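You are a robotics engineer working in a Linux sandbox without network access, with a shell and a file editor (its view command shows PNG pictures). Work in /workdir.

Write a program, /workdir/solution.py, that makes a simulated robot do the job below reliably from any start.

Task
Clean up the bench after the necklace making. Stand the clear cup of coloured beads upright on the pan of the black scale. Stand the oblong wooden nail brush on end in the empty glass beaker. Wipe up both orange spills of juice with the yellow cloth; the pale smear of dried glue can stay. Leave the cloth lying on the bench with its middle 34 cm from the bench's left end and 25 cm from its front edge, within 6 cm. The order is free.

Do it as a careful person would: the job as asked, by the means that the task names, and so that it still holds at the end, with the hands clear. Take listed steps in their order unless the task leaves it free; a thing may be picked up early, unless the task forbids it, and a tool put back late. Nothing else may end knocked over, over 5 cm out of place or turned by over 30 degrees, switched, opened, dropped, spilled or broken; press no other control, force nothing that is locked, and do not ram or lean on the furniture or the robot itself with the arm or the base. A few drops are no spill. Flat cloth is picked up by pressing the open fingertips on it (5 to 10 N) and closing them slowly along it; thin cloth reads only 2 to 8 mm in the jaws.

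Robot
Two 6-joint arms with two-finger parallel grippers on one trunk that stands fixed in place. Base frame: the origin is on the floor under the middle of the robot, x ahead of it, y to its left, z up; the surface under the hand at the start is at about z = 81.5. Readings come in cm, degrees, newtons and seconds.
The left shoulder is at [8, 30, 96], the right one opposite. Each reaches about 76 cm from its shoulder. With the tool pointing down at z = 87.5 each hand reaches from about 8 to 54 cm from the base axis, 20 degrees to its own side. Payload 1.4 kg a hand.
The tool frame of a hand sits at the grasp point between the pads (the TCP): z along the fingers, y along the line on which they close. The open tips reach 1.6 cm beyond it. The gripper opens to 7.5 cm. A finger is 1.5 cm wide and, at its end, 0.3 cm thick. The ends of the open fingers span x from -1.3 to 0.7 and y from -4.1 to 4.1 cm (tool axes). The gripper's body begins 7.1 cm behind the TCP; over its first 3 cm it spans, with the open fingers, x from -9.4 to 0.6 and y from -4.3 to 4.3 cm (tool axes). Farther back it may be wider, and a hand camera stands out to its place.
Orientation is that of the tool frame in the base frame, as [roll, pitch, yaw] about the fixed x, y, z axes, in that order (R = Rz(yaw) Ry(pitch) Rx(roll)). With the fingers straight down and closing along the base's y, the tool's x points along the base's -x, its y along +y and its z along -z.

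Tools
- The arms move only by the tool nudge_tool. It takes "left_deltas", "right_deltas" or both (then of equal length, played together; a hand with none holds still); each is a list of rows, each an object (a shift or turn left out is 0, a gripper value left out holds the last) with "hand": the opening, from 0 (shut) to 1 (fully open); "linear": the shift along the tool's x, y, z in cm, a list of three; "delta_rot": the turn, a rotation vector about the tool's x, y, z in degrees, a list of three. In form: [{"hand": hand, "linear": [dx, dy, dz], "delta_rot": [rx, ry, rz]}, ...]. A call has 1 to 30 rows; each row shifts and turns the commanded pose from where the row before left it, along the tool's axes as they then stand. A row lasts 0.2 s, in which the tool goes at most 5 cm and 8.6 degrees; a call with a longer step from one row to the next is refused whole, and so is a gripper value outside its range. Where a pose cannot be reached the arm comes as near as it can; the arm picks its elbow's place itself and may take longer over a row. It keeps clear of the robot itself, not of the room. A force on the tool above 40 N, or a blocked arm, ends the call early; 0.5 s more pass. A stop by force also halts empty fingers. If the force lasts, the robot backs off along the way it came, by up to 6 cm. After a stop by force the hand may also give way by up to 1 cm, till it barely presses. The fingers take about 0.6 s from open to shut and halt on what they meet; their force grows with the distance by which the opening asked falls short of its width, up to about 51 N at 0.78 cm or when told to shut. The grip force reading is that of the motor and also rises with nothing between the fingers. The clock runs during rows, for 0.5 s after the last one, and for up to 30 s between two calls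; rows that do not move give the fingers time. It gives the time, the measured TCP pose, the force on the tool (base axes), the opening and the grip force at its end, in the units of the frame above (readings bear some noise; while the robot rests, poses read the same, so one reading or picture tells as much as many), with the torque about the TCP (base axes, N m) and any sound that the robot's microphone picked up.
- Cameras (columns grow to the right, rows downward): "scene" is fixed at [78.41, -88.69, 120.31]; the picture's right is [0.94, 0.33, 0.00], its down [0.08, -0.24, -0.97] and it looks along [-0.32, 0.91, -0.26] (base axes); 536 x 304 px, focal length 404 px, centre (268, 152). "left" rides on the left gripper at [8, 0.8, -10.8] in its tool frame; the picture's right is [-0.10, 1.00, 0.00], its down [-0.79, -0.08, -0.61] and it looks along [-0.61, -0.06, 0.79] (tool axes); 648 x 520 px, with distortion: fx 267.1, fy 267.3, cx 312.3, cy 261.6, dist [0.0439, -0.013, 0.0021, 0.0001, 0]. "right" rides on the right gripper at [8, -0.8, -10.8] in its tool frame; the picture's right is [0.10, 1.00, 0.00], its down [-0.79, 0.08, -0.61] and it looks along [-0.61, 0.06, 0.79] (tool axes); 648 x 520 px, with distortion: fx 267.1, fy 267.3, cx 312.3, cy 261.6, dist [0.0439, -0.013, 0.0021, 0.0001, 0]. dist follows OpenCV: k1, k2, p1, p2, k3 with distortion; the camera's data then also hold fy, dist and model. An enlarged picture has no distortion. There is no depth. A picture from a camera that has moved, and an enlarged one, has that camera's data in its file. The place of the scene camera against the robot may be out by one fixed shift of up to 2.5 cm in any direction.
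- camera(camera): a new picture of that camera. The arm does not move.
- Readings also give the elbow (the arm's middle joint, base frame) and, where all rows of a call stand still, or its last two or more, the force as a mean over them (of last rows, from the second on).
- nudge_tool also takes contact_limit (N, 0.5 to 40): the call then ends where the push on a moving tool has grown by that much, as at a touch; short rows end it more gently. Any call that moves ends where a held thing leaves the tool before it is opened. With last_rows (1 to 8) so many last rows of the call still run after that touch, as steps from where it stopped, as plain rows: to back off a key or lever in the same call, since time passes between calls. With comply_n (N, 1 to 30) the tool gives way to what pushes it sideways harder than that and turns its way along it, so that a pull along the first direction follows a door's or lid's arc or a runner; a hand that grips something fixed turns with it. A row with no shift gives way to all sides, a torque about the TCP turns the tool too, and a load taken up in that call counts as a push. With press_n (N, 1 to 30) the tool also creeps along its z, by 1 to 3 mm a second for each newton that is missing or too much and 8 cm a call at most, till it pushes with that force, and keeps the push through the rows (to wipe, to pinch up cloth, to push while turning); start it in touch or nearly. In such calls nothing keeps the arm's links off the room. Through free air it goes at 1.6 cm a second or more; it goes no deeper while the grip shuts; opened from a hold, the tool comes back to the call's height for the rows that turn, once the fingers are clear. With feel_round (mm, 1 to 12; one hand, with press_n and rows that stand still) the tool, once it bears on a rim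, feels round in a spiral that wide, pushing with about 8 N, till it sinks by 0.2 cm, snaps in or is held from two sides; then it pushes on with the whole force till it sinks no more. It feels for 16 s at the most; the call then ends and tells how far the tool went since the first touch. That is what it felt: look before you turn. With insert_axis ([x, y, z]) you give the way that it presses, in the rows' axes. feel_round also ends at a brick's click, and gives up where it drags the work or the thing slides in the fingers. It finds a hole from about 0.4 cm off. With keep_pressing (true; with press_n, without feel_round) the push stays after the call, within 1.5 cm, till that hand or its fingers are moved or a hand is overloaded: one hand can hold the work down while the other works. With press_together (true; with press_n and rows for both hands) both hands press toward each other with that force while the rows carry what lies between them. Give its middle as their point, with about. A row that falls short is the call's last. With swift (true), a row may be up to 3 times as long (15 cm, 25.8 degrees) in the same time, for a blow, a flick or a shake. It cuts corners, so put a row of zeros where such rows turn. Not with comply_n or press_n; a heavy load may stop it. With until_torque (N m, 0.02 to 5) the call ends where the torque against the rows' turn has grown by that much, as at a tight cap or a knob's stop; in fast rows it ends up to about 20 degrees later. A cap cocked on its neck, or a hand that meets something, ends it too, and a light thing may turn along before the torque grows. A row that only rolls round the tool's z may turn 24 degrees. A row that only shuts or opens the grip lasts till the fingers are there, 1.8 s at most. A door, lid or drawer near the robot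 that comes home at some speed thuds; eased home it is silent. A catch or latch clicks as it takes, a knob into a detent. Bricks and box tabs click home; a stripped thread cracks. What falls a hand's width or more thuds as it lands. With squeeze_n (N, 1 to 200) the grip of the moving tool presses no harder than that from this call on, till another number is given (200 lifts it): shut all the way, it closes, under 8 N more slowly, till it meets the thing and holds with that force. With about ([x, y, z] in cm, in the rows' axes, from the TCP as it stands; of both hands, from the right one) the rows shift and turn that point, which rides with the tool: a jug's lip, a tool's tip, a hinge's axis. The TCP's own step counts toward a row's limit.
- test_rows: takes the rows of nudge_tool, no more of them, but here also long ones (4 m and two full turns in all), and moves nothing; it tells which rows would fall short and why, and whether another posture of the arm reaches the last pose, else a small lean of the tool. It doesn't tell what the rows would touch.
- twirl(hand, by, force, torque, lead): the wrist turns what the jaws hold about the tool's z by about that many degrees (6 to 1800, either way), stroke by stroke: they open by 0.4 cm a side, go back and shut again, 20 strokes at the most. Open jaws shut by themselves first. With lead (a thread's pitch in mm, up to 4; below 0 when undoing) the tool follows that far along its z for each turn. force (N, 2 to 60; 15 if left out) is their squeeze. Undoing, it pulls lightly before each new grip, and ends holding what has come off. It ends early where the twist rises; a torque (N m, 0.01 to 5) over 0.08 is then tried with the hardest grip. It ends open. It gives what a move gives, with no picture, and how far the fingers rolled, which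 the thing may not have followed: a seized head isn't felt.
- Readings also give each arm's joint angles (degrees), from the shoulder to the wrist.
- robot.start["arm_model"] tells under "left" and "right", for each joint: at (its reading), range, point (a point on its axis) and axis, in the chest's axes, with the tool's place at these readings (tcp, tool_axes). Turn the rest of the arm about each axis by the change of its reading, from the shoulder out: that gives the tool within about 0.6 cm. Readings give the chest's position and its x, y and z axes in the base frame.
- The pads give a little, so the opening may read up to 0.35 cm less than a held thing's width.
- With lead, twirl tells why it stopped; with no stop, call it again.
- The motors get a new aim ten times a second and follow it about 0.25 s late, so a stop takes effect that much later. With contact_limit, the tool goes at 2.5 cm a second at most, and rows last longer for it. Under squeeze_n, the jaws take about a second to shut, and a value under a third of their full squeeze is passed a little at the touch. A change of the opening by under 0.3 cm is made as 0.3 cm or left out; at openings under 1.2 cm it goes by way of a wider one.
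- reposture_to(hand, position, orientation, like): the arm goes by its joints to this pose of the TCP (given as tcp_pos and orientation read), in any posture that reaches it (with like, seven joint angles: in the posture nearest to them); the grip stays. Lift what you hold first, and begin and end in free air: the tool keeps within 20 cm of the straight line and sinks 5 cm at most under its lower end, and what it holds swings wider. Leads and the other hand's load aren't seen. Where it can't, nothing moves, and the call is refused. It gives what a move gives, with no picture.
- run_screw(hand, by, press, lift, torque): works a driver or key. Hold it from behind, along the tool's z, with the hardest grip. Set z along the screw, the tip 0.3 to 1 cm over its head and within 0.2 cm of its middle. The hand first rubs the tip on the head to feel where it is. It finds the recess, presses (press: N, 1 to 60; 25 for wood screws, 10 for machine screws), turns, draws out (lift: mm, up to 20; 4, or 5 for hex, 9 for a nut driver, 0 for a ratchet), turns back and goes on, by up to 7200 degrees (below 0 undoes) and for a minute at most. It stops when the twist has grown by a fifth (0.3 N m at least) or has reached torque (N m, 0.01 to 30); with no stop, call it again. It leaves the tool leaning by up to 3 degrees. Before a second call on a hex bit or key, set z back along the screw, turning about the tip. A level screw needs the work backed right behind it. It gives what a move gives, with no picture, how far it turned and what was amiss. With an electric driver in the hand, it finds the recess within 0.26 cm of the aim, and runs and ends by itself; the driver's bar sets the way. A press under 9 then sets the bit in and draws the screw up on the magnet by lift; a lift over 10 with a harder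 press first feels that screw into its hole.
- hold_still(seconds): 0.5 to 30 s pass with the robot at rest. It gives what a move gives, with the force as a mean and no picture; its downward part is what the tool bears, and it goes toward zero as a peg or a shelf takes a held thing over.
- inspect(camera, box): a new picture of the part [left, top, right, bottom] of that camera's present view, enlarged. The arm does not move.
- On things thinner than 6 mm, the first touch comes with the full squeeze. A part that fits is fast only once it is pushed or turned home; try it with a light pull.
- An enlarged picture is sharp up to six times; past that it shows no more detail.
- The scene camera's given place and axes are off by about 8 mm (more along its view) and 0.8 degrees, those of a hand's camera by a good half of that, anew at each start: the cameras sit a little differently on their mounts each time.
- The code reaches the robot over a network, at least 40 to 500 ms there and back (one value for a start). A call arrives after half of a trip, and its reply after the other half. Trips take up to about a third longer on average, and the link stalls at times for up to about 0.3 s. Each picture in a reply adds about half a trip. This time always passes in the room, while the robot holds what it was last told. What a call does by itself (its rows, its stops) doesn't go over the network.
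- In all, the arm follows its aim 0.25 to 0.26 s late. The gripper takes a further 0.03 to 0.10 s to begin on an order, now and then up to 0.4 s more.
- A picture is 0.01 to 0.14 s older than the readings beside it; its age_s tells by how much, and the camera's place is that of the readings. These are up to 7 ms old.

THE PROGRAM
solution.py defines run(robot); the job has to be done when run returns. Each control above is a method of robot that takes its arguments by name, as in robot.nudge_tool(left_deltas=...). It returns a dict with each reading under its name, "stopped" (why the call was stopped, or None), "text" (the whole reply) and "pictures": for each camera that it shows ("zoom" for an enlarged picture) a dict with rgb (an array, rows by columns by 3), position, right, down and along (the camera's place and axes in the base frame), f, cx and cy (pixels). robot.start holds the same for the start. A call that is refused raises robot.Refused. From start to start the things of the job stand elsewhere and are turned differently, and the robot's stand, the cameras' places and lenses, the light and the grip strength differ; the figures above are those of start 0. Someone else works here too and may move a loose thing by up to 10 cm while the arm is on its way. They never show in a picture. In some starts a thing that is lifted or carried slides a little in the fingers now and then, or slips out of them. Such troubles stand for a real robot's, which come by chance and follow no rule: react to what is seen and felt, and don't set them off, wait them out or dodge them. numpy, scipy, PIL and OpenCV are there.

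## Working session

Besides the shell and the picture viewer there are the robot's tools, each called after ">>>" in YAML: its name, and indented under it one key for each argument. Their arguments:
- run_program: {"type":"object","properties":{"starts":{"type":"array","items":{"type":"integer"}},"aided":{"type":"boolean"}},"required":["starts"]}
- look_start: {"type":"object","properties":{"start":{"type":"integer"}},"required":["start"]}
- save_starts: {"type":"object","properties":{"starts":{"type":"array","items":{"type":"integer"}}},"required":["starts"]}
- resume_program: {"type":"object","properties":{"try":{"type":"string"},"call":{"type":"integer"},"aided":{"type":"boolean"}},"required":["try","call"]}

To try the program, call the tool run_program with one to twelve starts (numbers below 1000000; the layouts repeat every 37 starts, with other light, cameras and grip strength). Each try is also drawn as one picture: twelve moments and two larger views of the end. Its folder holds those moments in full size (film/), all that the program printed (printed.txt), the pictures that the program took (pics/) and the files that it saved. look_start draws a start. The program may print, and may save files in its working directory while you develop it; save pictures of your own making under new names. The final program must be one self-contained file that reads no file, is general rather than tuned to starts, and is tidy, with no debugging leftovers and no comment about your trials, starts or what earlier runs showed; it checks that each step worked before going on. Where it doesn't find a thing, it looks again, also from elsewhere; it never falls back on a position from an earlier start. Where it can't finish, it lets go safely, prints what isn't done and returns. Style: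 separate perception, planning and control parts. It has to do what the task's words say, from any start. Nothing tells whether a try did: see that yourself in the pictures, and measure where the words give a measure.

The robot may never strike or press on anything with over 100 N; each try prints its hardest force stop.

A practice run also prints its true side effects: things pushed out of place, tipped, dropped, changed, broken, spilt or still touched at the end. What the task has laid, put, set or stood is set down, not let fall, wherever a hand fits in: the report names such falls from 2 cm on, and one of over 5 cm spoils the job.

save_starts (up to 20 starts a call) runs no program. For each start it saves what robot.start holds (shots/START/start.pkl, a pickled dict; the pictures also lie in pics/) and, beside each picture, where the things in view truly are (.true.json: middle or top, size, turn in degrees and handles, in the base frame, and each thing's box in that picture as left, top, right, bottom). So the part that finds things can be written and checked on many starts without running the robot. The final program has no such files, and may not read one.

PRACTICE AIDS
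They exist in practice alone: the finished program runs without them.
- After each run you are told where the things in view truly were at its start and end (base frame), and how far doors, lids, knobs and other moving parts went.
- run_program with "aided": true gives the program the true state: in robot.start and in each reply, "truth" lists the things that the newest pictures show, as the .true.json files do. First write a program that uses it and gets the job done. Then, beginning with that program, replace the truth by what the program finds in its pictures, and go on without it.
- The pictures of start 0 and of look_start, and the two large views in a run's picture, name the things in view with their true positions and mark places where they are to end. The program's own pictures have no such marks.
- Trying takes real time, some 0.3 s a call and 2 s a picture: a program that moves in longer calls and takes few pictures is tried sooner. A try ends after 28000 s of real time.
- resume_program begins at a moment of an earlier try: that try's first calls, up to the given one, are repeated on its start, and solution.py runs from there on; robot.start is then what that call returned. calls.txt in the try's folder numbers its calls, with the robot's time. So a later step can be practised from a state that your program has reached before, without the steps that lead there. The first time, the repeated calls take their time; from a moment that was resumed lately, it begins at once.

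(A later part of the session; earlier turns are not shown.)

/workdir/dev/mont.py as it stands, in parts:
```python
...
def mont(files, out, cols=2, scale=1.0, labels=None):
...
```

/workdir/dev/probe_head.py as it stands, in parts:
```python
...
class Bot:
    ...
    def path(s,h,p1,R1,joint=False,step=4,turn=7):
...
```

>>> run_program:
  starts: [0,1,2,3,5,10,11,12,16,17,23,32]

```text
start 0: the program ran to its end; ended at 24 s after 22 calls; force stops 0; side effects: none; picture: runs/009_start0/film.png
truly, at the start (base frame, cm): bead cup middle [40.4, -26.8, 85.8], turned -80.0 degrees; kitchen scale pan top [61.8, -23.0, 83.3], turned -90.0 degrees; nail brush middle [46.6, 30.0, 83.2], turned -78.0 degrees; lab beaker middle [27.5, -17.4, 86.2], turned -173.0 degrees; cleaning cloth middle [56.2, 5.8, 81.6], its own corners [[43.9, 18.4, 81.6], [43.5, -5.5, 81.7], [67.7, -6.2, 81.6], [68.1, 17.7, 81.6]], 100% lying open; long workbench top [56.0, -45.0, 81.5], turned -90.0 degrees; index card middle [32.0, 27.0, 81.6], turned -90.0 degrees; rubber stamp middle [53.0, 30.0, 85.4], turned -90.0 degrees; battery tester middle [57.0, -60.0, 82.9], turned -98.0 degrees; plywood offcut middle [52.0, -34.0, 81.8], turned -40.0 degrees; ink pad middle [70.0, 26.0, 82.3], turned -90.0 degrees; left spring contact middle [61.1, -43.2, 84.1], slid to -0.0 (shut 0.0, open 0.4); battery tray middle [56.0, -74.0, 82.4], turned -90.0 degrees; kitchen scale tare button middle [51.4, -28.5, 83.4], slid to -0.0 (shut 0.0, open 0.2); rechargeable battery middle [56.0, -78.2, 82.6], turned 0.0 degrees; battery charger middle [66.0, -45.0, 82.9], turned -90.0 degrees
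truly, at the end (base frame, cm): bead cup middle [40.4, -26.8, 85.8], turned -80.0 degrees; kitchen scale pan top [61.8, -23.0, 83.3], turned -90.0 degrees; nail brush middle [46.6, 30.0, 83.2], turned -78.0 degrees; lab beaker middle [27.5, -17.4, 86.2], turned -173.0 degrees; cleaning cloth middle [56.2, 5.8, 81.6], its own corners [[43.9, 18.4, 81.6], [43.5, -5.5, 81.7], [67.7, -6.2, 81.6], [68.1, 17.7, 81.6]], 100% lying open; index card middle [32.0, 27.0, 81.6], turned -90.0 degrees; plywood offcut middle [52.0, -34.0, 81.8], turned -40.0 degrees; rubber stamp middle [53.0, 30.0, 85.4], turned -90.0 degrees; battery tester middle [57.0, -60.0, 82.9], turned -98.0 degrees; kitchen scale tare button middle [51.4, -28.5, 83.4], slid to -0.0 (shut 0.0, open 0.2); test key middle [59.2, -60.3, 84.4], slid to -0.0 (shut 0.0, open 0.2); rechargeable battery middle [56.0, -70.2, 82.6], turned 0.0 degrees; left spring contact middle [61.1, -43.2, 84.1], slid to -0.0 (shut 0.0, open 0.4)
truly, parts that move: left spring contact slides from 0 (shut) to 4 (open) mm: -0 at the start, -0 to -0 on the way, -0 at the end; kitchen scale tare button slides from 0 (shut) to 2 (open) mm: -0 at the start, -0 to -0 on the way, -0 at the end; test key slides from 0 (shut) to 2 (open) mm: -0 at the start, -0 to -0 on the way, -0 at the end; right spring contact slides from 0 (shut) to 4 (open) mm: -0 at the start, -0 to -0 on the way, -0 at the end; charger switch turns from -12 (shut) to 12 (open) degrees: -12 at the start, -12 to -12 on the way, -12 at the end; tester spring contact slides from 0 (shut) to 4 (open) mm: -0 at the start, -0 to -0 on the way, -0 at the end

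start 1: the program ran to its end; ended at 24 s after 22 calls; force stops 0; side effects: none; picture: runs/009_start1/film.png
truly, at the start (base frame, cm): bead cup middle [40.9, 15.2, 85.8], turned -125.0 degrees; kitchen scale pan top [61.8, 7.0, 83.3], turned -90.0 degrees; nail brush middle [45.9, 55.5, 83.2], turned 55.0 degrees; lab beaker middle [24.6, 16.5, 86.2], turned -31.0 degrees; cleaning cloth middle [56.2, 35.8, 81.6], its own corners [[43.9, 48.4, 81.6], [43.5, 24.5, 81.7], [67.7, 23.8, 81.6], [68.1, 47.7, 81.6]], 100% lying open; long workbench top [56.0, -15.0, 81.5], turned -90.0 degrees; tester spring contact middle [52.1, -29.3, 84.1], slid to -0.0 (shut 0.0, open 0.4); battery tester middle [57.0, -30.0, 82.9], turned -98.0 degrees; rechargeable battery middle [56.0, -44.2, 82.6], turned 0.0 degrees; battery tray middle [56.0, -44.0, 82.4], turned -90.0 degrees; rechargeable battery middle [56.0, -48.2, 82.6], turned 0.0 degrees; left spring contact middle [61.1, -13.2, 84.1], slid to -0.0 (shut 0.0, open 0.4); index card middle [32.0, 57.0, 81.6], turned -90.0 degrees; plywood offcut middle [52.0, -4.0, 81.8], turned -40.0 degrees; battery charger middle [66.0, -15.0, 82.9], turned -90.0 degrees; failed print middle [61.0, -53.0, 82.3], turned -90.0 degrees
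truly, at the end (base frame, cm): bead cup middle [40.9, 15.2, 85.8], turned -125.0 degrees; kitchen scale pan top [61.8, 7.0, 83.3], turned -90.0 degrees; nail brush middle [45.9, 55.5, 83.2], turned 55.0 degrees; lab beaker middle [24.6, 16.5, 86.2], turned -31.0 degrees; cleaning cloth middle [56.2, 35.8, 81.6], its own corners [[43.9, 48.4, 81.6], [43.5, 24.5, 81.7], [67.7, 23.8, 81.6], [68.1, 47.7, 81.6]], 100% lying open; long workbench top [56.0, -15.0, 81.5], turned -90.0 degrees; index card middle [32.0, 57.0, 81.6], turned -90.0 degrees; cross screwdriver middle [50.0, -63.0, 83.0], turned -84.0 degrees; rubber stamp middle [53.0, 60.0, 85.4], turned -90.0 degrees; battery tray middle [56.0, -44.0, 82.4], turned -90.0 degrees; tester spring contact middle [52.1, -29.3, 84.1], slid to -0.0 (shut 0.0, open 0.4); failed print middle [61.0, -53.0, 82.3], turned -90.0 degrees
truly, parts that move: tester spring contact slides from 0 (shut) to 4 (open) mm: -0 at the start, -0 to -0 on the way, -0 at the end; left spring contact slides from 0 (shut) to 4 (open) mm: -0 at the start, -0 to -0 on the way, -0 at the end; right spring contact slides from 0 (shut) to 4 (open) mm: -0 at the start, -0 to -0 on the way, -0 at the end; test key slides from 0 (shut) to 2 (open) mm: -0 at the start, -0 to -0 on the way, -0 at the end; charger switch turns from -12 (shut) to 12 (open) degrees: -12 at the start, -12 to -12 on the way, -12 at the end; kitchen scale tare button slides from 0 (shut) to 2 (open) mm: -0 at the start, -0 to -0 on the way, -0 at the end

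start 2: the program ran to its end; ended at 24 s after 22 calls; force stops 0; side effects: none; picture: runs/009_start2/film.png
truly, at the start (base frame, cm): bead cup middle [42.8, -24.5, 85.8], turned 74.0 degrees; kitchen scale pan top [61.8, -33.0, 83.3], turned -90.0 degrees; nail brush middle [42.1, 18.2, 83.2], turned 96.0 degrees; lab beaker middle [24.5, -21.0, 86.2], turned -92.0 degrees; cleaning cloth middle [56.2, -4.2, 81.6], its own corners [[43.9, 8.4, 81.6], [43.5, -15.5, 81.7], [67.7, -16.2, 81.6], [68.1, 7.7, 81.6]], 100% lying open; index card middle [32.0, 17.0, 81.6], turned -90.0 degrees; rubber stamp middle [53.0, 20.0, 85.4], turned -90.0 degrees; kitchen scale tare button middle [51.4, -38.5, 83.4], slid to -0.0 (shut 0.0, open 0.2); plywood offcut middle [52.0, -44.0, 81.8], turned -40.0 degrees; kitchen scale middle [60.0, -33.0, 82.4], turned -90.0 degrees; ink pad middle [70.0, 16.0, 82.3], turned -90.0 degrees; right spring contact middle [61.1, -56.8, 84.1], slid to -0.0 (shut 0.0, open 0.4); plywood offcut middle [73.0, -22.0, 81.8], turned -110.0 degrees; battery charger middle [66.0, -55.0, 82.9], turned -90.0 degrees
truly, at the end (base frame, cm): bead cup middle [42.8, -24.5, 85.8], turned 74.0 degrees; kitchen scale pan top [61.8, -33.0, 83.3], turned -90.0 degrees; nail brush middle [42.1, 18.2, 83.2], turned 96.0 degrees; lab beaker middle [24.5, -21.0, 86.2], turned -92.0 degrees; cleaning cloth middle [56.2, -4.2, 81.6], its own corners [[43.9, 8.4, 81.6], [43.5, -15.5, 81.7], [67.7, -16.2, 81.6], [68.1, 7.7, 81.6]], 100% lying open; long workbench top [56.0, -55.0, 81.5], turned -90.0 degrees; plywood offcut middle [52.0, -44.0, 81.8], turned -40.0 degrees; kitchen scale tare button middle [51.4, -38.5, 83.4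], slid to -0.0 (shut 0.0, open 0.2); index card middle [32.0, 17.0, 81.6], turned -90.0 degrees
truly, parts that move: kitchen scale tare button slides from 0 (shut) to 2 (open) mm: -0 at the start, -0 to -0 on the way, -0 at the end; right spring contact slides from 0 (shut) to 4 (open) mm: -0 at the start, -0 to -0 on the way, -0 at the end; tools drawer slides from 0 (shut) to 350 (open) mm: 0 at the start, 0 to 0 on the way, 0 at the end; charger switch turns from -12 (shut) to 12 (open) degrees: -12 at the start, -12 to -12 on the way, -12 at the end; left spring contact slides from 0 (shut) to 4 (open) mm: -0 at the start, -0 to -0 on the way, -0 at the end

start 3: the program ran to its end; ended at 23 s after 22 calls; force stops 0; side effects: none; picture: runs/009_start3/film.png
truly, at the start (base frame, cm): bead cup middle [42.7, -33.3, 85.8], turned 67.0 degrees; kitchen scale pan top [61.8, -33.0, 83.3], turned -90.0 degrees; nail brush middle [42.8, 16.0, 83.2], turned -56.0 degrees; lab beaker middle [28.6, -25.8, 86.2], turned 59.0 degrees; cleaning cloth middle [56.2, -4.2, 81.6], its own corners [[43.9, 8.4, 81.6], [43.5, -15.5, 81.7], [67.7, -16.2, 81.6], [68.1, 7.7, 81.6]], 100% lying open; long workbench top [56.0, -55.0, 81.5], turned -90.0 degrees; kitchen scale tare button middle [51.4, -38.5, 83.4], slid to -0.0 (shut 0.0, open 0.2); kitchen scale middle [60.0, -33.0, 82.4], turned -90.0 degrees; plywood offcut middle [52.0, -44.0, 81.8], turned -40.0 degrees; index card middle [32.0, 17.0, 81.6], turned -90.0 degrees; rubber stamp middle [53.0, 20.0, 85.4], turned -90.0 degrees; plywood offcut middle [73.0, -22.0, 81.8], turned -110.0 degrees; left spring contact middle [61.1, -53.2, 84.1], slid to -0.0 (shut 0.0, open 0.4); right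 spring contact middle [61.1, -56.8, 84.1], slid to -0.0 (shut 0.0, open 0.4); battery charger middle [66.0, -55.0, 82.9], turned -90.0 degrees; ink pad middle [70.0, 16.0, 82.3], turned -90.0 degrees
truly, at the end (base frame, cm): bead cup middle [42.7, -33.3, 85.8], turned 67.0 degrees; kitchen scale pan top [61.8, -33.0, 83.3], turned -90.0 degrees; nail brush middle [42.8, 16.0, 83.2], turned -56.0 degrees; lab beaker middle [28.6, -25.8, 86.2], turned 59.0 degrees; cleaning cloth middle [56.2, -4.2, 81.6], its own corners [[43.9, 8.4, 81.6], [43.5, -15.5, 81.7], [67.7, -16.2, 81.6], [68.1, 7.7, 81.6]], 100% lying open; long workbench top [56.0, -55.0, 81.5], turned -90.0 degrees; plywood offcut middle [52.0, -44.0, 81.8], turned -40.0 degrees; kitchen scale tare button middle [51.4, -38.5, 83.4], slid to -0.0 (shut 0.0, open 0.2); index card middle [32.0, 17.0, 81.6], turned -90.0 degrees; battery tester middle [57.0, -70.0, 82.9], turned -98.0 degrees
truly, parts that move: kitchen scale tare button slides from 0 (shut) to 2 (open) mm: -0 at the start, -0 to -0 on the way, -0 at the end; left spring contact slides from 0 (shut) to 4 (open) mm: -0 at the start, -0 to -0 on the way, -0 at the end; right spring contact slides from 0 (shut) to 4 (open) mm: -0 at the start, -0 to -0 on the way, -0 at the end; charger switch turns from -12 (shut) to 12 (open) degrees: -12 at the start, -12 to -12 on the way, -12 at the end

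start 5: the program ran to its end; ended at 24 s after 22 calls; force stops 0; side effects: none; picture: runs/009_start5/film.png
truly, at the start (base frame, cm): bead cup middle [42.9, -19.4, 85.8], turned -107.0 degrees; kitchen scale pan top [61.8, -23.0, 83.3], turned -90.0 degrees; nail brush middle [42.0, 33.5, 83.2], turned 98.0 degrees; lab beaker middle [32.7, -14.8, 86.2], turned 4.0 degrees; cleaning cloth middle [56.2, 5.8, 81.6], its own corners [[43.9, 18.4, 81.6], [43.5, -5.5, 81.7], [67.7, -6.2, 81.6], [68.1, 17.7, 81.6]], 100% lying open; long workbench top [56.0, -45.0, 81.5], turned -90.0 degrees; index card middle [32.0, 27.0, 81.6], turned -90.0 degrees; kitchen scale tare button middle [51.4, -28.5, 83.4], slid to -0.0 (shut 0.0, open 0.2); rubber stamp middle [53.0, 30.0, 85.4], turned -90.0 degrees; plywood offcut middle [52.0, -34.0, 81.8], turned -40.0 degrees; kitchen scale middle [60.0, -23.0, 82.4], turned -90.0 degrees; ink pad middle [70.0, 26.0, 82.3], turned -90.0 degrees; battery charger middle [66.0, -45.0, 82.9], turned -90.0 degrees; battery tester middle [57.0, -60.0, 82.9], turned -98.0 degrees; plywood offcut middle [73.0, -12.0, 81.8], turned -110.0 degrees; tools drawer middle [36.2, 8.0, 55.4], slid to 0.0 (shut 0.0, open 35.0)
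truly, at the end (base frame, cm): bead cup middle [42.9, -19.4, 85.8], turned -107.0 degrees; kitchen scale pan top [61.8, -23.0, 83.3], turned -90.0 degrees; nail brush middle [42.0, 33.5, 83.2], turned 98.0 degrees; lab beaker middle [32.7, -14.8, 86.2], turned 4.0 degrees; cleaning cloth middle [56.2, 5.8, 81.6], its own corners [[43.9, 18.4, 81.6], [43.5, -5.5, 81.7], [67.7, -6.2, 81.6], [68.1, 17.7, 81.6]], 100% lying open; index card middle [32.0, 27.0, 81.6], turned -90.0 degrees; tester spring contact middle [52.1, -59.3, 84.1], slid to -0.0 (shut 0.0, open 0.4); plywood offcut middle [52.0, -34.0, 81.8], turned -40.0 degrees; battery tester middle [57.0, -60.0, 82.9], turned -98.0 degrees; rubber stamp middle [53.0, 30.0, 85.4], turned -90.0 degrees; test key middle [59.2, -60.3, 84.4], slid to -0.0 (shut 0.0, open 0.2); kitchen scale tare button middle [51.4, -28.5, 83.4], slid to -0.0 (shut 0.0, open 0.2); rechargeable battery middle [56.0, -70.2, 82.6], turned 0.0 degrees
truly, parts that move: kitchen scale tare button slides from 0 (shut) to 2 (open) mm: -0 at the start, -0 to -0 on the way, -0 at the end; tools drawer slides from 0 (shut) to 350 (open) mm: 0 at the start, 0 to 0 on the way, 0 at the end; charger switch turns from -12 (shut) to 12 (open) degrees: -12 at the start, -12 to -12 on the way, -12 at the end; left spring contact slides from 0 (shut) to 4 (open) mm: -0 at the start, -0 to -0 on the way, -0 at the end; right spring contact slides from 0 (shut) to 4 (open) mm: -0 at the start, -0 to -0 on the way, -0 at the end; tester spring contact slides from 0 (shut) to 4 (open) mm: -0 at the start, -0 to -0 on the way, -0 at the end; test key slides from 0 (shut) to 2 (open) mm: -0 at the start, -0 to -0 on the way, -0 at the end

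start 10: the program ran to its end; ended at 21 s after 22 calls; force stops 0; side effects: none; picture: runs/009_start10/film.png
truly, at the start (base frame, cm): bead cup middle [36.0, -39.2, 85.8], turned -159.0 degrees; kitchen scale pan top [61.8, -38.0, 83.3], turned -90.0 degrees; nail brush middle [43.7, 8.1, 83.2], turned -40.0 degrees; lab beaker middle [23.6, -21.3, 86.2], turned -75.0 degrees; cleaning cloth middle [56.2, -9.2, 81.6], its own corners [[43.9, 3.4, 81.6], [43.5, -20.5, 81.7], [67.7, -21.2, 81.6], [68.1, 2.7, 81.6]], 100% lying open; long workbench top [56.0, -60.0, 81.5], turned -90.0 degrees; kitchen scale tare button middle [51.4, -43.5, 83.4], slid to -0.0 (shut 0.0, open 0.2); rubber stamp middle [53.0, 15.0, 85.4], turned -90.0 degrees; index card middle [32.0, 12.0, 81.6], turned -90.0 degrees; kitchen scale middle [60.0, -38.0, 82.4], turned -90.0 degrees; plywood offcut middle [52.0, -49.0, 81.8], turned -40.0 degrees; plywood offcut middle [73.0, -27.0, 81.8], turned -110.0 degrees; ink pad middle [70.0, 11.0, 82.3], turned -90.0 degrees; left spring contact middle [61.1, -58.2, 84.1], slid to -0.0 (shut 0.0, open 0.4); right spring contact middle [61.1, -61.8, 84.1], slid to -0.0 (shut 0.0, open 0.4); tools drawer middle [36.2, -7.0, 55.4], slid to 0.0 (shut 0.0, open 35.0)
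truly, at the end (base frame, cm): bead cup middle [36.0, -39.2, 85.8], turned -159.0 degrees; kitchen scale pan top [61.8, -38.0, 83.3], turned -90.0 degrees; nail brush middle [43.7, 8.1, 83.2], turned -40.0 degrees; lab beaker middle [23.6, -21.3, 86.2], turned -75.0 degrees; cleaning cloth middle [56.2, -9.2, 81.6], its own corners [[43.9, 3.4, 81.6], [43.5, -20.5, 81.7], [67.7, -21.2, 81.6], [68.1, 2.7, 81.6]], 100% lying open; long workbench top [56.0, -60.0, 81.5], turned -90.0 degrees; kitchen scale tare button middle [51.4, -43.5, 83.4], slid to -0.0 (shut 0.0, open 0.2); plywood offcut middle [52.0, -49.0, 81.8], turned -40.0 degrees; index card middle [32.0, 12.0, 81.6], turned -90.0 degrees; left spring contact middle [61.1, -58.2, 84.1], slid to -0.0 (shut 0.0, open 0.4)
truly, parts that move: kitchen scale tare button slides from 0 (shut) to 2 (open) mm: -0 at the start, -0 to -0 on the way, -0 at the end; left spring contact slides from 0 (shut) to 4 (open) mm: -0 at the start, -0 to -0 on the way, -0 at the end; right spring contact slides from 0 (shut) to 4 (open) mm: -0 at the start, -0 to -0 on the way, -0 at the end; tools drawer slides from 0 (shut) to 350 (open) mm: 0 at the start, 0 to 0 on the way, 0 at the end; charger switch turns from -12 (shut) to 12 (open) degrees: -12 at the start, -12 to -12 on the way, -12 at the end; tester spring contact slides from 0 (shut) to 4 (open) mm: -0 at the start, -0 to -0 on the way, -0 at the end

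start 11: the program ran to its end; ended at 25 s after 22 calls; force stops 0; side effects: none; picture: runs/009_start11/film.png
truly, at the start (base frame, cm): bead cup middle [30.4, -12.2, 85.8], turned -99.0 degrees; kitchen scale pan top [61.8, -23.0, 83.3], turned -90.0 degrees; nail brush middle [43.3, 23.8, 83.2], turned 5.0 degrees; lab beaker middle [32.5, -21.4, 86.2], turned 0.0 degrees; cleaning cloth middle [56.2, 5.8, 81.6], its own corners [[43.9, 18.4, 81.6], [43.5, -5.5, 81.7], [67.7, -6.2, 81.6], [68.1, 17.7, 81.6]], 100% lying open; long workbench top [56.0, -45.0, 81.5], turned -90.0 degrees; index card middle [32.0, 27.0, 81.6], turned -90.0 degrees; kitchen scale tare button middle [51.4, -28.5, 83.4], slid to -0.0 (shut 0.0, open 0.2); rubber stamp middle [53.0, 30.0, 85.4], turned -90.0 degrees; plywood offcut middle [52.0, -34.0, 81.8], turned -40.0 degrees; kitchen scale middle [60.0, -23.0, 82.4], turned -90.0 degrees; ink pad middle [70.0, 26.0, 82.3], turned -90.0 degrees; battery charger middle [66.0, -45.0, 82.9], turned -90.0 degrees; charger switch middle [69.5, -47.7, 84.6], turned to -12.0 degrees (shut -12.0, open 12.0); battery tester middle [57.0, -60.0, 82.9], turned -98.0 degrees; test key middle [59.2, -60.3, 84.4], slid to -0.0 (shut 0.0, open 0.2)
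truly, at the end (base frame, cm): kitchen scale pan top [61.8, -23.0, 83.3], turned -90.0 degrees; nail brush middle [43.3, 23.8, 83.2], turned 5.0 degrees; lab beaker middle [32.5, -21.4, 86.2], turned 0.0 degrees; cleaning cloth middle [56.2, 5.8, 81.6], its own corners [[43.9, 18.4, 81.6], [43.5, -5.5, 81.7], [67.7, -6.2, 81.6], [68.1, 17.7, 81.6]], 100% lying open; long workbench top [56.0, -45.0, 81.5], turned -90.0 degrees; index card middle [32.0, 27.0, 81.6], turned -90.0 degrees; plywood offcut middle [52.0, -34.0, 81.8], turned -40.0 degrees; kitchen scale tare button middle [51.4, -28.5, 83.4], slid to -0.0 (shut 0.0, open 0.2); battery tester middle [57.0, -60.0, 82.9], turned -98.0 degrees; rubber stamp middle [53.0, 30.0, 85.4], turned -90.0 degrees; test key middle [59.2, -60.3, 84.4], slid to -0.0 (shut 0.0, open 0.2); rechargeable battery middle [56.0, -70.2, 82.6], turned 0.0 degrees
truly, parts that move: kitchen scale tare button slides from 0 (shut) to 2 (open) mm: -0 at the start, -0 to -0 on the way, -0 at the end; charger switch turns from -12 (shut) to 12 (open) degrees: -12 at the start, -12 to -12 on the way, -12 at the end; test key slides from 0 (shut) to 2 (open) mm: -0 at the start, -0 to -0 on the way, -0 at the end; left spring contact slides from 0 (shut) to 4 (open) mm: -0 at the start, -0 to -0 on the way, -0 at the end; right spring contact slides from 0 (shut) to 4 (open) mm: -0 at the start, -0 to -0 on the way, -0 at the end; tester spring contact slides from 0 (shut) to 4 (open) mm: -0 at the start, -0 to -0 on the way, -0 at the end

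start 12: the program ran to its end; ended at 27 s after 22 calls; force stops 0; side effects: none; picture: runs/009_start12/film.png
truly, at the start (base frame, cm): bead cup middle [38.0, -26.0, 85.8], turned -148.0 degrees; kitchen scale pan top [61.8, -23.0, 83.3], turned -90.0 degrees; nail brush middle [42.6, 31.5, 83.2], turned 96.0 degrees; lab beaker middle [27.3, -16.8, 86.2], turned -170.0 degrees; cleaning cloth middle [56.2, 5.8, 81.6], its own corners [[43.9, 18.4, 81.6], [43.5, -5.5, 81.7], [67.7, -6.2, 81.6], [68.1, 17.7, 81.6]], 100% lying open; long workbench top [56.0, -45.0, 81.5], turned -90.0 degrees; kitchen scale tare button middle [51.4, -28.5, 83.4], slid to -0.0 (shut 0.0, open 0.2); plywood offcut middle [52.0, -34.0, 81.8], turned -40.0 degrees; index card middle [32.0, 27.0, 81.6], turned -90.0 degrees; kitchen scale middle [60.0, -23.0, 82.4], turned -90.0 degrees; rubber stamp middle [53.0, 30.0, 85.4], turned -90.0 degrees; left spring contact middle [61.1, -43.2, 84.1], slid to -0.0 (shut 0.0, open 0.4); right spring contact middle [61.1, -46.8, 84.1], slid to -0.0 (shut 0.0, open 0.4); battery charger middle [66.0, -45.0, 82.9], turned -90.0 degrees; charger switch middle [69.5, -47.7, 84.6], turned to -12.0 degrees (shut -12.0, open 12.0); ink pad middle [70.0, 26.0, 82.3], turned -90.0 degrees
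truly, at the end (base frame, cm): bead cup middle [38.0, -26.0, 85.8], turned -148.0 degrees; kitchen scale pan top [61.8, -23.0, 83.3], turned -90.0 degrees; nail brush middle [42.6, 31.5, 83.2], turned 96.0 degrees; lab beaker middle [27.3, -16.8, 86.2], turned -170.0 degrees; cleaning cloth middle [56.2, 5.8, 81.6], its own corners [[43.9, 18.4, 81.6], [43.5, -5.5, 81.7], [67.7, -6.2, 81.6], [68.1, 17.7, 81.6]], 100% lying open; long workbench top [56.0, -45.0, 81.5], turned -90.0 degrees; index card middle [32.0, 27.0, 81.6], turned -90.0 degrees; tester spring contact middle [52.1, -59.3, 84.1], slid to -0.0 (shut 0.0, open 0.4); plywood offcut middle [52.0, -34.0, 81.8], turned -40.0 degrees; kitchen scale tare button middle [51.4, -28.5, 83.4], slid to -0.0 (shut 0.0, open 0.2); rubber stamp middle [53.0, 30.0, 85.4], turned -90.0 degrees; battery tester middle [57.0, -60.0, 82.9], turned -98.0 degrees; test key middle [59.2, -60.3, 84.4], slid to -0.0 (shut 0.0, open 0.2); rechargeable battery middle [56.0, -70.2, 82.6], turned 0.0 degrees
truly, parts that move: kitchen scale tare button slides from 0 (shut) to 2 (open) mm: -0 at the start, -0 to -0 on the way, -0 at the end; left spring contact slides from 0 (shut) to 4 (open) mm: -0 at the start, -0 to -0 on the way, -0 at the end; right spring contact slides from 0 (shut) to 4 (open) mm: -0 at the start, -0 to -0 on the way, -0 at the end; charger switch turns from -12 (shut) to 12 (open) degrees: -12 at the start, -12 to -12 on the way, -12 at the end; tester spring contact slides from 0 (shut) to 4 (open) mm: -0 at the start, -0 to -0 on the way, -0 at the end; test key slides from 0 (shut) to 2 (open) mm: -0 at the start, -0 to -0 on the way, -0 at the end

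start 16: the program ran to its end; ended at 26 s after 22 calls; force stops 0; side effects: none; picture: runs/009_start16/film.png
truly, at the start (base frame, cm): bead cup middle [36.9, -25.5, 85.8], turned 73.0 degrees; kitchen scale pan top [61.8, -23.0, 83.3], turned -90.0 degrees; nail brush middle [44.9, 28.1, 83.2], turned 68.0 degrees; lab beaker middle [39.5, -13.7, 86.2], turned 72.0 degrees; cleaning cloth middle [56.2, 5.8, 81.6], its own corners [[43.9, 18.4, 81.6], [43.5, -5.5, 81.7], [67.7, -6.2, 81.6], [68.1, 17.7, 81.6]], 100% lying open; long workbench top [56.0, -45.0, 81.5], turned -90.0 degrees; kitchen scale tare button middle [51.4, -28.5, 83.4], slid to -0.0 (shut 0.0, open 0.2); plywood offcut middle [52.0, -34.0, 81.8], turned -40.0 degrees; index card middle [32.0, 27.0, 81.6], turned -90.0 degrees; kitchen scale middle [60.0, -23.0, 82.4], turned -90.0 degrees; rubber stamp middle [53.0, 30.0, 85.4], turned -90.0 degrees; right spring contact middle [61.1, -46.8, 84.1], slid to -0.0 (shut 0.0, open 0.4); battery charger middle [66.0, -45.0, 82.9], turned -90.0 degrees; charger switch middle [69.5, -47.7, 84.6], turned to -12.0 degrees (shut -12.0, open 12.0); ink pad middle [70.0, 26.0, 82.3], turned -90.0 degrees; plywood offcut middle [73.0, -12.0, 81.8], turned -110.0 degrees
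truly, at the end (base frame, cm): bead cup middle [36.9, -25.5, 85.8], turned 73.0 degrees; kitchen scale pan top [61.8, -23.0, 83.3], turned -90.0 degrees; nail brush middle [44.9, 28.1, 83.2], turned 68.0 degrees; lab beaker middle [39.5, -13.7, 86.2], turned 72.0 degrees; cleaning cloth middle [56.2, 5.8, 81.6], its own corners [[43.9, 18.4, 81.6], [43.5, -5.5, 81.7], [67.7, -6.2, 81.6], [68.1, 17.7, 81.6]], 100% lying open; long workbench top [56.0, -45.0, 81.5], turned -90.0 degrees; index card middle [32.0, 27.0, 81.6], turned -90.0 degrees; plywood offcut middle [52.0, -34.0, 81.8], turned -40.0 degrees; kitchen scale tare button middle [51.4, -28.5, 83.4], slid to -0.0 (shut 0.0, open 0.2); battery tester middle [57.0, -60.0, 82.9], turned -98.0 degrees; rubber stamp middle [53.0, 30.0, 85.4], turned -90.0 degrees; test key middle [59.2, -60.3, 84.4], slid to -0.0 (shut 0.0, open 0.2); rechargeable battery middle [56.0, -70.2, 82.6], turned 0.0 degrees
truly, parts that move: kitchen scale tare button slides from 0 (shut) to 2 (open) mm: -0 at the start, -0 to -0 on the way, -0 at the end; right spring contact slides from 0 (shut) to 4 (open) mm: -0 at the start, -0 to -0 on the way, -0 at the end; charger switch turns from -12 (shut) to 12 (open) degrees: -12 at the start, -12 to -12 on the way, -12 at the end; test key slides from 0 (shut) to 2 (open) mm: -0 at the start, -0 to -0 on the way, -0 at the end; left spring contact slides from 0 (shut) to 4 (open) mm: -0 at the start, -0 to -0 on the way, -0 at the end; tester spring contact slides from 0 (shut) to 4 (open) mm: -0 at the start, -0 to -0 on the way, -0 at the end

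start 17: the program ran to its end; ended at 24 s after 22 calls; force stops 0; side effects: none; picture: runs/009_start17/film.png
truly, at the start (base frame, cm): bead cup middle [42.6, -11.6, 85.8], turned 111.0 degrees; kitchen scale pan top [61.8, -23.0, 83.3], turned -90.0 degrees; nail brush middle [45.6, 22.1, 83.2], turned 23.0 degrees; lab beaker middle [30.8, -19.3, 86.2], turned -108.0 degrees; cleaning cloth middle [56.2, 5.8, 81.6], its own corners [[43.9, 18.4, 81.6], [43.5, -5.5, 81.7], [67.7, -6.2, 81.6], [68.1, 17.7, 81.6]], 100% lying open; index card middle [32.0, 27.0, 81.6], turned -90.0 degrees; kitchen scale tare button middle [51.4, -28.5, 83.4], slid to -0.0 (shut 0.0, open 0.2); rubber stamp middle [53.0, 30.0, 85.4], turned -90.0 degrees; plywood offcut middle [52.0, -34.0, 81.8], turned -40.0 degrees; kitchen scale middle [60.0, -23.0, 82.4], turned -90.0 degrees; left spring contact middle [61.1, -43.2, 84.1], slid to -0.0 (shut 0.0, open 0.4); right spring contact middle [61.1, -46.8, 84.1], slid to -0.0 (shut 0.0, open 0.4); ink pad middle [70.0, 26.0, 82.3], turned -90.0 degrees; battery charger middle [66.0, -45.0, 82.9], turned -90.0 degrees; battery tester middle [57.0, -60.0, 82.9], turned -98.0 degrees; test key middle [59.2, -60.3, 84.4], slid to -0.0 (shut 0.0, open 0.2)
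truly, at the end (base frame, cm): bead cup middle [42.6, -11.6, 85.8], turned 111.0 degrees; kitchen scale pan top [61.8, -23.0, 83.3], turned -90.0 degrees; nail brush middle [45.6, 22.1, 83.2], turned 23.0 degrees; lab beaker middle [30.8, -19.3, 86.2], turned -108.0 degrees; cleaning cloth middle [56.2, 5.8, 81.6], its own corners [[43.9, 18.4, 81.6], [43.5, -5.5, 81.7], [67.7, -6.2, 81.6], [68.1, 17.7, 81.6]], 100% lying open; index card middle [32.0, 27.0, 81.6], turned -90.0 degrees; plywood offcut middle [52.0, -34.0, 81.8], turned -40.0 degrees; kitchen scale tare button middle [51.4, -28.5, 83.4], slid to -0.0 (shut 0.0, open 0.2); battery tester middle [57.0, -60.0, 82.9], turned -98.0 degrees; rubber stamp middle [53.0, 30.0, 85.4], turned -90.0 degrees; test key middle [59.2, -60.3, 84.4], slid to -0.0 (shut 0.0, open 0.2); right spring contact middle [61.1, -46.8, 84.1], slid to -0.0 (shut 0.0, open 0.4); left spring contact middle [61.1, -43.2, 84.1], slid to -0.0 (shut 0.0, open 0.4); rechargeable battery middle [56.0, -70.2, 82.6], turned 0.0 degrees
truly, parts that move: kitchen scale tare button slides from 0 (shut) to 2 (open) mm: -0 at the start, -0 to -0 on the way, -0 at the end; left spring contact slides from 0 (shut) to 4 (open) mm: -0 at the start, -0 to -0 on the way, -0 at the end; right spring contact slides from 0 (shut) to 4 (open) mm: -0 at the start, -0 to -0 on the way, -0 at the end; test key slides from 0 (shut) to 2 (open) mm: -0 at the start, -0 to -0 on the way, -0 at the end; charger switch turns from -12 (shut) to 12 (open) degrees: -12 at the start, -12 to -12 on the way, -12 at the end; tester spring contact slides from 0 (shut) to 4 (open) mm: -0 at the start, -0 to -0 on the way, -0 at the end

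start 23: the program ran to its end; ended at 22 s after 22 calls; force stops 0; side effects: none; picture: runs/009_start23/film.png
truly, at the start (base frame, cm): bead cup middle [41.1, 1.8, 85.8], turned -106.0 degrees; kitchen scale pan top [66.8, 2.0, 83.3], turned -90.0 degrees; nail brush middle [45.2, 51.7, 83.2], turned 53.0 degrees; lab beaker middle [30.7, 15.0, 86.2], turned 98.0 degrees; cleaning cloth middle [61.2, 30.8, 81.6], its own corners [[48.9, 43.4, 81.6], [48.5, 19.5, 81.7], [72.7, 18.8, 81.6], [73.1, 42.7, 81.6]], 100% lying open; index card middle [37.0, 52.0, 81.6], turned -90.0 degrees; battery tester middle [62.0, -35.0, 82.9], turned -98.0 degrees; plywood offcut middle [57.0, -9.0, 81.8], turned -40.0 degrees; battery tray middle [61.0, -49.0, 82.4], turned -90.0 degrees; rubber stamp middle [58.0, 55.0, 85.4], turned -90.0 degrees; kitchen scale tare button middle [56.4, -3.5, 83.4], slid to -0.0 (shut 0.0, open 0.2); rechargeable battery middle [61.0, -53.2, 82.6], turned 0.0 degrees; tools drawer middle [41.2, 33.0, 55.4], slid to 0.0 (shut 0.0, open 35.0); battery charger middle [71.0, -20.0, 82.9], turned -90.0 degrees; kitchen scale middle [65.0, 2.0, 82.4], turned -90.0 degrees; failed print middle [66.0, -58.0, 82.3], turned -90.0 degrees
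truly, at the end (base frame, cm): bead cup middle [41.1, 1.8, 85.8], turned -106.0 degrees; kitchen scale pan top [66.8, 2.0, 83.3], turned -90.0 degrees; nail brush middle [45.2, 51.7, 83.2], turned 53.0 degrees; lab beaker middle [30.7, 15.0, 86.2], turned 98.0 degrees; cleaning cloth middle [61.2, 30.8, 81.6], its own corners [[48.9, 43.4, 81.6], [48.5, 19.5, 81.7], [72.7, 18.8, 81.6], [73.1, 42.7, 81.6]], 100% lying open; long workbench top [61.0, -20.0, 81.5], turned -90.0 degrees; index card middle [37.0, 52.0, 81.6], turned -90.0 degrees; rubber stamp middle [58.0, 55.0, 85.4], turned -90.0 degrees; cross screwdriver middle [55.0, -68.0, 83.0], turned -84.0 degrees; rechargeable battery middle [61.0, -53.2, 82.6], turned 0.0 degrees; rechargeable battery middle [61.0, -49.2, 82.6], turned 0.0 degrees; battery tray middle [61.0, -49.0, 82.4], turned -90.0 degrees
truly, parts that move: kitchen scale tare button slides from 0 (shut) to 2 (open) mm: -0 at the start, -0 to -0 on the way, -0 at the end; tools drawer slides from 0 (shut) to 350 (open) mm: 0 at the start, 0 to 0 on the way, 0 at the end; right spring contact slides from 0 (shut) to 4 (open) mm: -0 at the start, -0 to -0 on the way, -0 at the end; left spring contact slides from 0 (shut) to 4 (open) mm: -0 at the start, -0 to -0 on the way, -0 at the end; charger switch turns from -12 (shut) to 12 (open) degrees: -12 at the start, -12 to -12 on the way, -12 at the end; test key slides from 0 (shut) to 2 (open) mm: -0 at the start, -0 to -0 on the way, -0 at the end; tester spring contact slides from 0 (shut) to 4 (open) mm: -0 at the start, -0 to -0 on the way, -0 at the end

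start 32: the program ran to its end; ended at 22 s after 22 calls; force stops 0; side effects: none; picture: runs/009_start32/film.png
truly, at the start (base frame, cm): bead cup middle [39.1, -23.3, 85.8], turned 86.0 degrees; kitchen scale pan top [61.8, -38.0, 83.3], turned -90.0 degrees; nail brush middle [42.4, 11.8, 83.2], turned -37.0 degrees; lab beaker middle [31.6, -21.2, 86.2], turned -48.0 degrees; cleaning cloth middle [56.2, -9.2, 81.6], its own corners [[43.9, 3.4, 81.6], [43.5, -20.5, 81.7], [67.7, -21.2, 81.6], [68.1, 2.7, 81.6]], 100% lying open; long workbench top [56.0, -60.0, 81.5], turned -90.0 degrees; kitchen scale middle [60.0, -38.0, 82.4], turned -90.0 degrees; kitchen scale tare button middle [51.4, -43.5, 83.4], slid to -0.0 (shut 0.0, open 0.2); plywood offcut middle [52.0, -49.0, 81.8], turned -40.0 degrees; rubber stamp middle [53.0, 15.0, 85.4], turned -90.0 degrees; index card middle [32.0, 12.0, 81.6], turned -90.0 degrees; plywood offcut middle [73.0, -27.0, 81.8], turned -110.0 degrees; battery charger middle [66.0, -60.0, 82.9], turned -90.0 degrees; ink pad middle [70.0, 11.0, 82.3], turned -90.0 degrees; charger switch middle [69.5, -62.7, 84.6], turned to -12.0 degrees (shut -12.0, open 12.0)
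truly, at the end (base frame, cm): bead cup middle [39.1, -23.3, 85.8], turned 86.0 degrees; kitchen scale pan top [61.8, -38.0, 83.3], turned -90.0 degrees; nail brush middle [42.4, 11.8, 83.2], turned -37.0 degrees; lab beaker middle [31.6, -21.2, 86.2], turned -48.0 degrees; cleaning cloth middle [56.2, -9.2, 81.6], its own corners [[43.9, 3.4, 81.6], [43.5, -20.5, 81.7], [67.7, -21.2, 81.6], [68.1, 2.7, 81.6]], 100% lying open; long workbench top [56.0, -60.0, 81.5], turned -90.0 degrees; kitchen scale tare button middle [51.4, -43.5, 83.4], slid to -0.0 (shut 0.0, open 0.2); plywood offcut middle [52.0, -49.0, 81.8], turned -40.0 degrees
truly, parts that move: kitchen scale tare button slides from 0 (shut) to 2 (open) mm: -0 at the start, -0 to -0 on the way, -0 at the end; charger switch turns from -12 (shut) to 12 (open) degrees: -12 at the start, -12 to -12 on the way, -12 at the end; tools drawer slides from 0 (shut) to 350 (open) mm: 0 at the start, 0 to 0 on the way, 0 at the end; left spring contact slides from 0 (shut) to 4 (open) mm: -0 at the start, -0 to -0 on the way, -0 at the end; right spring contact slides from 0 (shut) to 4 (open) mm: -0 at the start, -0 to -0 on the way, -0 at the end; tester spring contact slides from 0 (shut) to 4 (open) mm: -0 at the start, -0 to -0 on the way, -0 at the end
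```

```bash
cd /workdir && cat > dev/load.py <<'E'
import pickle, cv2, numpy as np, sys, os, glob
sys.path.insert(0,'/workdir/dev')
def load(run):
    out=[]
    with open(f'/workdir/runs/{run}/rec.pkl','rb') as f:
        while True:
            try: name,kw,r=pickle.load(f)
            except EOFError: break
            for p in r.get('pictures',{}).values(): p['rgb']=cv2.imdecode(p['rgb'],1)
            out.append((name,kw,r))
    return out
def parts(*names):
    g={'__name__':'sol'}
    import types
    m=types.ModuleType('sol'); sys.modules['sol']=m
    for f in sorted(glob.glob('/workdir/src/p*.py')):
        if not names or any(n in f for n in names): exec(compile(open(f).read(),f,'exec'),m.__dict__)
    return m
E
cat dev/mont.py dev/cam0.py dev/gt.py; cat runs/009_start0/out.txt; python -c "
import sys; sys.path.insert(0,'dev')
from load import *
L=load('009_start0')
for n,k,r in L: print(n, list(r.get('pictures',{})), r.get('time'))
print(L[0][2].keys()); print({k:v for k,v in L[3][2]['pictures']['left'].items() if k!='rgb'}); print(L[2][2].keys())
"
```

```text
import sys, cv2, numpy as np
def mont(files, out, cols=2, scale=1.0, labels=None):
    ims=[cv2.imread(f) if isinstance(f,str) else f for f in files]
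    ims=[cv2.resize(i,None,fx=scale,fy=scale,interpolation=cv2.INTER_CUBIC if scale>1 else cv2.INTER_AREA) for i in ims]
    h=max(i.shape[0] for i in ims); w=max(i.shape[1] for i in ims)
    rows=(len(ims)+cols-1)//cols
    M=np.zeros((rows*h,cols*w,3),np.uint8)
    for k,i in enumerate(ims):
        i=i.copy()
        if labels: cv2.putText(i,str(labels[k]),(4,16),0,0.55,(0,255,255),2)
        M[k//cols*h:k//cols*h+i.shape[0],k%cols*w:k%cols*w+i.shape[1]]=i
    cv2.imwrite(out,M)
import cv2, json
class Cam:
    def __init__(s,pic,dR=np.eye(3),dp=np.zeros(3)):
        s.rgb=pic['rgb']; s.p=np.array(pic['position'])+dp
        R=np.array([pic['right'],pic['down'],pic['along']]).T; U,_,V=np.linalg.svd(R); s.R=dR@U@V
        s.f=np.array([pic['f'],pic.get('fy',pic['f'])]); s.c=np.array([pic['cx'],pic['cy']]); s.d=np.array(pic.get('dist',np.zeros(5)))
    def proj(s,P):
        q=(np.asarray(P)-s.p)@s.R; z=np.maximum(q[...,2],1e-3); x=q[...,0]/z; y=q[...,1]/z
        r=np.minimum(x*x+y*y,3.5); k1,k2,p1,p2,k3=s.d; g=1+k1*r+k2*r*r
        return np.stack([x*g+2*p1*x*y+p2*(r+2*x*x),y*g+p1*(r+2*y*y)+2*p2*x*y],-1)*s.f+s.c
    def ray(s,uv):
        uv=np.asarray(uv,float); K=np.array([[s.f[0],0,s.c[0]],[0,s.f[1],s.c[1]],[0,0,1]])
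        n=cv2.undistortPoints(uv.reshape(-1,1,2),K,s.d).reshape(uv.shape)
        return np.concatenate([n,np.ones(uv.shape[:-1]+(1,))],-1)@s.R.T
    def hit(s,uv,z):
        d=s.ray(uv); return s.p+d*((z-s.p[2])/d[...,2])[...,None]
    def ortho(s,x0,x1,y0,y1,z,res=0.2):
        xs=np.arange(x1,x0,-res); ys=np.arange(y1,y0,-res)
        P=np.stack(list(np.meshgrid(xs,ys,indexing='ij'))+[np.full((len(xs),len(ys)),z)],-1)
        uv=s.proj(P).astype(np.float32)
        return cv2.remap(s.rgb,uv[...,0],uv[...,1],cv2.INTER_LINEAR)
def truth(n):
    return {t['name']:t for t in json.load(open(f'/workdir/shots/{n%37}/pics/000_scene.true.json'))['things']}
def shift(n):
    c=truth(n)['cleaning cloth']['centre']; return np.array([c[0]-56.2,c[1]-5.8,0])
exec(open('/workdir/dev/kin0.py').read()+open('/workdir/dev/probe_head.py').read()+open('/workdir/dev/cam0.py').read())
from scipy.optimize import least_squares
from scipy.ndimage import map_coordinates
np.set_printoptions(suppress=True,precision=2,linewidth=200)
def hand_mask(c,p,R,w,grow=7):
    m=np.zeros(c.rgb.shape[:2],np.uint8)
    parts=[[(x,y,z) for x in(-9.4,0.7) for y in(-4.3,4.3) for z in(-9.9,-5.6)]]
    for s in(-1,1):
        parts.append([(x,s*(w/2+t),z) for x,z,T in((0.6,1.6,.3),(-0.8,1.6,.3),(0.6,-4.8,2.4),(-6.5,-4,1.5),(-9.6,-4.8,2.4),(.6,-7.3,2.4),(-9.6,-7,2.4)) for t in(0,T)])
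    for P in parts:
        cv2.fillConvexPoly(m,cv2.convexHull(c.proj(p+np.array(P)@R.T).astype(np.int32)),1)
    return cv2.dilate(m,np.ones((2*grow+1,)*2,np.uint8))
LSD=cv2.createLineSegmentDetector(cv2.LSD_REFINE_STD)
def segments(c,mask):
    g=cv2.cvtColor(c.rgb,cv2.COLOR_RGB2GRAY); g=(255*(g/255.)**0.7).astype(np.uint8)
    s=LSD.detect(g)[0].reshape(-1,2,2).astype(float)
    L=np.linalg.norm(s[:,0]-s[:,1],axis=1)
    t=np.linspace(.05,.95,7)[None,:,None]; pts=(s[:,:1]*(1-t)+s[:,1:]*t).round().astype(int)
    inm=mask[pts[...,1].clip(0,mask.shape[0]-1),pts[...,0].clip(0,mask.shape[1]-1)].mean(1)
    k=(L>18)&(inm<0.3); return s[k],L[k]
def manhattan(c,mask):
    s,L=segments(c,mask)
    r=c.ray(s); r/=np.linalg.norm(r,axis=-1,keepdims=True)
    n=np.cross(r[:,0],r[:,1]); ln=np.linalg.norm(n,axis=1); n/=ln[:,None]
    mid=r.sum(1); mid/=np.linalg.norm(mid,axis=1,keepdims=True)
    sv=np.sqrt(1-np.minimum(mid**2,0.96))
    sig=np.radians(0.25)+0.5/L
    g=np.radians(np.arange(-8,8.1,0.8)); G=np.stack(np.meshgrid(g,g,g),-1).reshape(-1,3)
    Rs=Rot.from_rotvec(G).as_matrix()
    e=(np.abs(np.einsum('gij,nj->gni',Rs,n))/sv).min(-1)
    sc=(np.exp(-0.5*(e/(sig+np.radians(.4)))**2)*np.minimum(L,150)).sum(1)*np.exp(-0.5*(np.linalg.norm(G,axis=1)/np.radians(14))**2)
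    D=Rs[sc.argmax()]
    for it in range(8):
        m=n@D.T; k=(np.abs(m)/sv).argmin(1); i=np.arange(len(m)); res=m[i,k]/sv[i,k]
        J=np.cross(m,np.eye(3)[k])/sv[i,k][:,None]; w=1/sig**2/(1+(res/sig/1.5)**2)**2
        H=J.T@(J*w[:,None])+np.eye(3)/np.radians(4)**2
        d=-np.linalg.solve(H,J.T@(w*res)); D=Rot.from_rotvec(d).as_matrix()@D
    return D,np.degrees(np.sqrt(np.diag(np.linalg.inv(H)))),s,k,np.abs(res)<2*sig
def model_lines(n):
    sh=shift(n); Ls=[]
    def rect(cx,cy,a,b,z,m=0.3):
        for (x0,y0,x1,y1) in((-a+m,-b,a-m,-b),(-a+m,b,a-m,b),(-a,-b+m,-a,b-m),(a,-b+m,a,b-m)):
            Ls.append((np.array([cx+x0,cy+y0,z])+sh,np.array([cx+x1,cy+y1,z])+sh))
    rect(32,27,3.81,6.35,81.68)
    rect(60,-23,11,8.5,83.2,2.5); del Ls[-4:-1]
    for a,b in(([20,-80],[20,40]),([20,40],[92,40]),([92,40],[92,-30])): Ls.append((np.array(a+[81.5])+sh,np.array(b+[81.5])+sh))
    return Ls
if __name__=='__main__':
  from mont import mont
  out=[]
  for n in(3,4):
    L=pickle.load(open(f'/workdir/runs/005_start{n}/log.pkl','rb'))
    for i,e in enumerate(L):
        if e['cam']=='scene' or e['tag']=='zoom': continue
        h=e['cam']; c=Cam(e['pic']); p,R=pose(e['state'],h); m=hand_mask(c,p,R,e['state'][h+'_gripper_width'])
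        D,sd,s,k,ok=manhattan(c,m); rv=np.degrees(Rot.from_matrix(D).as_rotvec())
        print(n,i,h,np.delete(e['state'][h+'_joint angles'],2).round(),'base',rv,'tool',R.T@rv,'sd',sd)
        if n==3 and i in(2,9,10,19,20,25):
            im=c.rgb[...,::-1].copy(); im[m>0]//=2
            for a,b,o in zip(s,k,ok): cv2.line(im,tuple(a[0].astype(int)),tuple(a[1].astype(int)),[(0,0,255),(0,255,0),(255,0,0)][b] if o else (0,255,255),2 if o else 1)
            out.append(im)
  mont(out,'/workdir/view/a.png',3,0.85)
[1 1s] left [39.7  29.74 96.96] [-0.04 -0.03 -0.59] [] None
[2 3s] left [ 47.02  29.93 107.71] [-0.12 -0.06  0.73] [] None
[4 6s] left [ 21.91   9.27 102.21] [ 0.44  0.06 -0.19] [] None
[6 8s] left [ 27.36  21.9  102.78] [-0.53 -0.12  0.29] [] None
[8 10s] left [ 28.31  36.12 102.31] [-0.19  0.1  -0.18] [] None
[10 11s] left [ 21.32  51.35 102.6 ] [ 0.17 -0.11  0.19] [] None
[12 13s] right [ 32.08 -54.08  97.23] [-0.19  0.02 -0.4 ] [] None
[13 16s] right [ 46.89 -29.81 107.51] [-0.25  0.2   0.53] [] None
[15 19s] right [ 21.93  -9.02 102.31] [ 0.46  0.21 -0.09] [] None
[17 20s] right [ 27.8  -22.13 102.62] [-0.09 -0.09  0.13] [] None
[19 22s] right [ 28.33 -36.07 102.63] [-0.17 -0.03  0.14] [] None
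[21 24s] right [ 21.04 -51.25 102.27] [-0.11  0.23 -0.14] [] None
[22 24s] real 39 cpu 1
start ['scene', 'right', 'left'] 0.0
nudge_tool [] 1.1
nudge_tool [] 2.7
camera ['left'] None
nudge_tool [] 5.7
camera ['left'] None
nudge_tool [] 7.5
camera ['left'] None
nudge_tool [] 9.5
camera ['left'] None
nudge_tool [] 11.4
camera ['left'] None
nudge_tool [] 12.6
nudge_tool [] 15.6
camera ['right'] None
nudge_tool [] 18.6
camera ['right'] None
nudge_tool [] 20.4
camera ['right'] None
nudge_tool [] 22.5
camera ['right'] None
nudge_tool [] 24.3
camera ['right'] None
dict_keys(['stopped', 'text', 'time', 'left_tcp_pos', 'left_orientation', 'left_wrist_force', 'left_torque', 'left_gripper_width', 'left_grasp_force', 'left_joint angles', 'left_elbow', 'right_tcp_pos', 'right_orientation', 'right_wrist_force', 'right_torque', 'right_gripper_width', 'right_grasp_force', 'right_joint angles', 'right_elbow', 'chest position', 'chest axes', 'pictures', 'arm_model'])
{'position': array([ 35.1 ,  30.67, 113.85]), 'right': array([0.0863, 0.9953, 0.0451]), 'down': array([ 0.4382, -0.0786,  0.8955]), 'along': array([ 0.8948, -0.0575, -0.4429]), 'f': 267.1, 'cx': 312.3, 'cy': 261.6, 'fy': 267.3, 'dist': array([ 0.0439, -0.013 ,  0.0021,  0.0001,  0.    ]), 'model': 'radial', 'age_s': 0.104}
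dict_keys(['stopped', 'text', 'time', 'left_tcp_pos', 'left_orientation', 'left_wrist_force', 'left_torque', 'left_gripper_width', 'left_grasp_force', 'left_joint angles', 'left_elbow', 'right_tcp_pos', 'right_orientation', 'right_wrist_force', 'right_torque', 'right_gripper_width', 'right_grasp_force', 'right_joint angles', 'right_elbow', "left joints allow a turn about the tool's z of", 'chest position', 'chest axes', 'pictures'])
```

```bash
cd /workdir && python -c "
import sys; sys.path.insert(0,'dev')
from load import *; from mont import mont
L=load('009_start0')
ims=[p['rgb'][::-1,::-1,::-1] for n,k,r in L[1:] for p in r.get('pictures',{}).values()]
mont(ims,'view/a.png',4,0.75)
"
```

```text
(no output)
```

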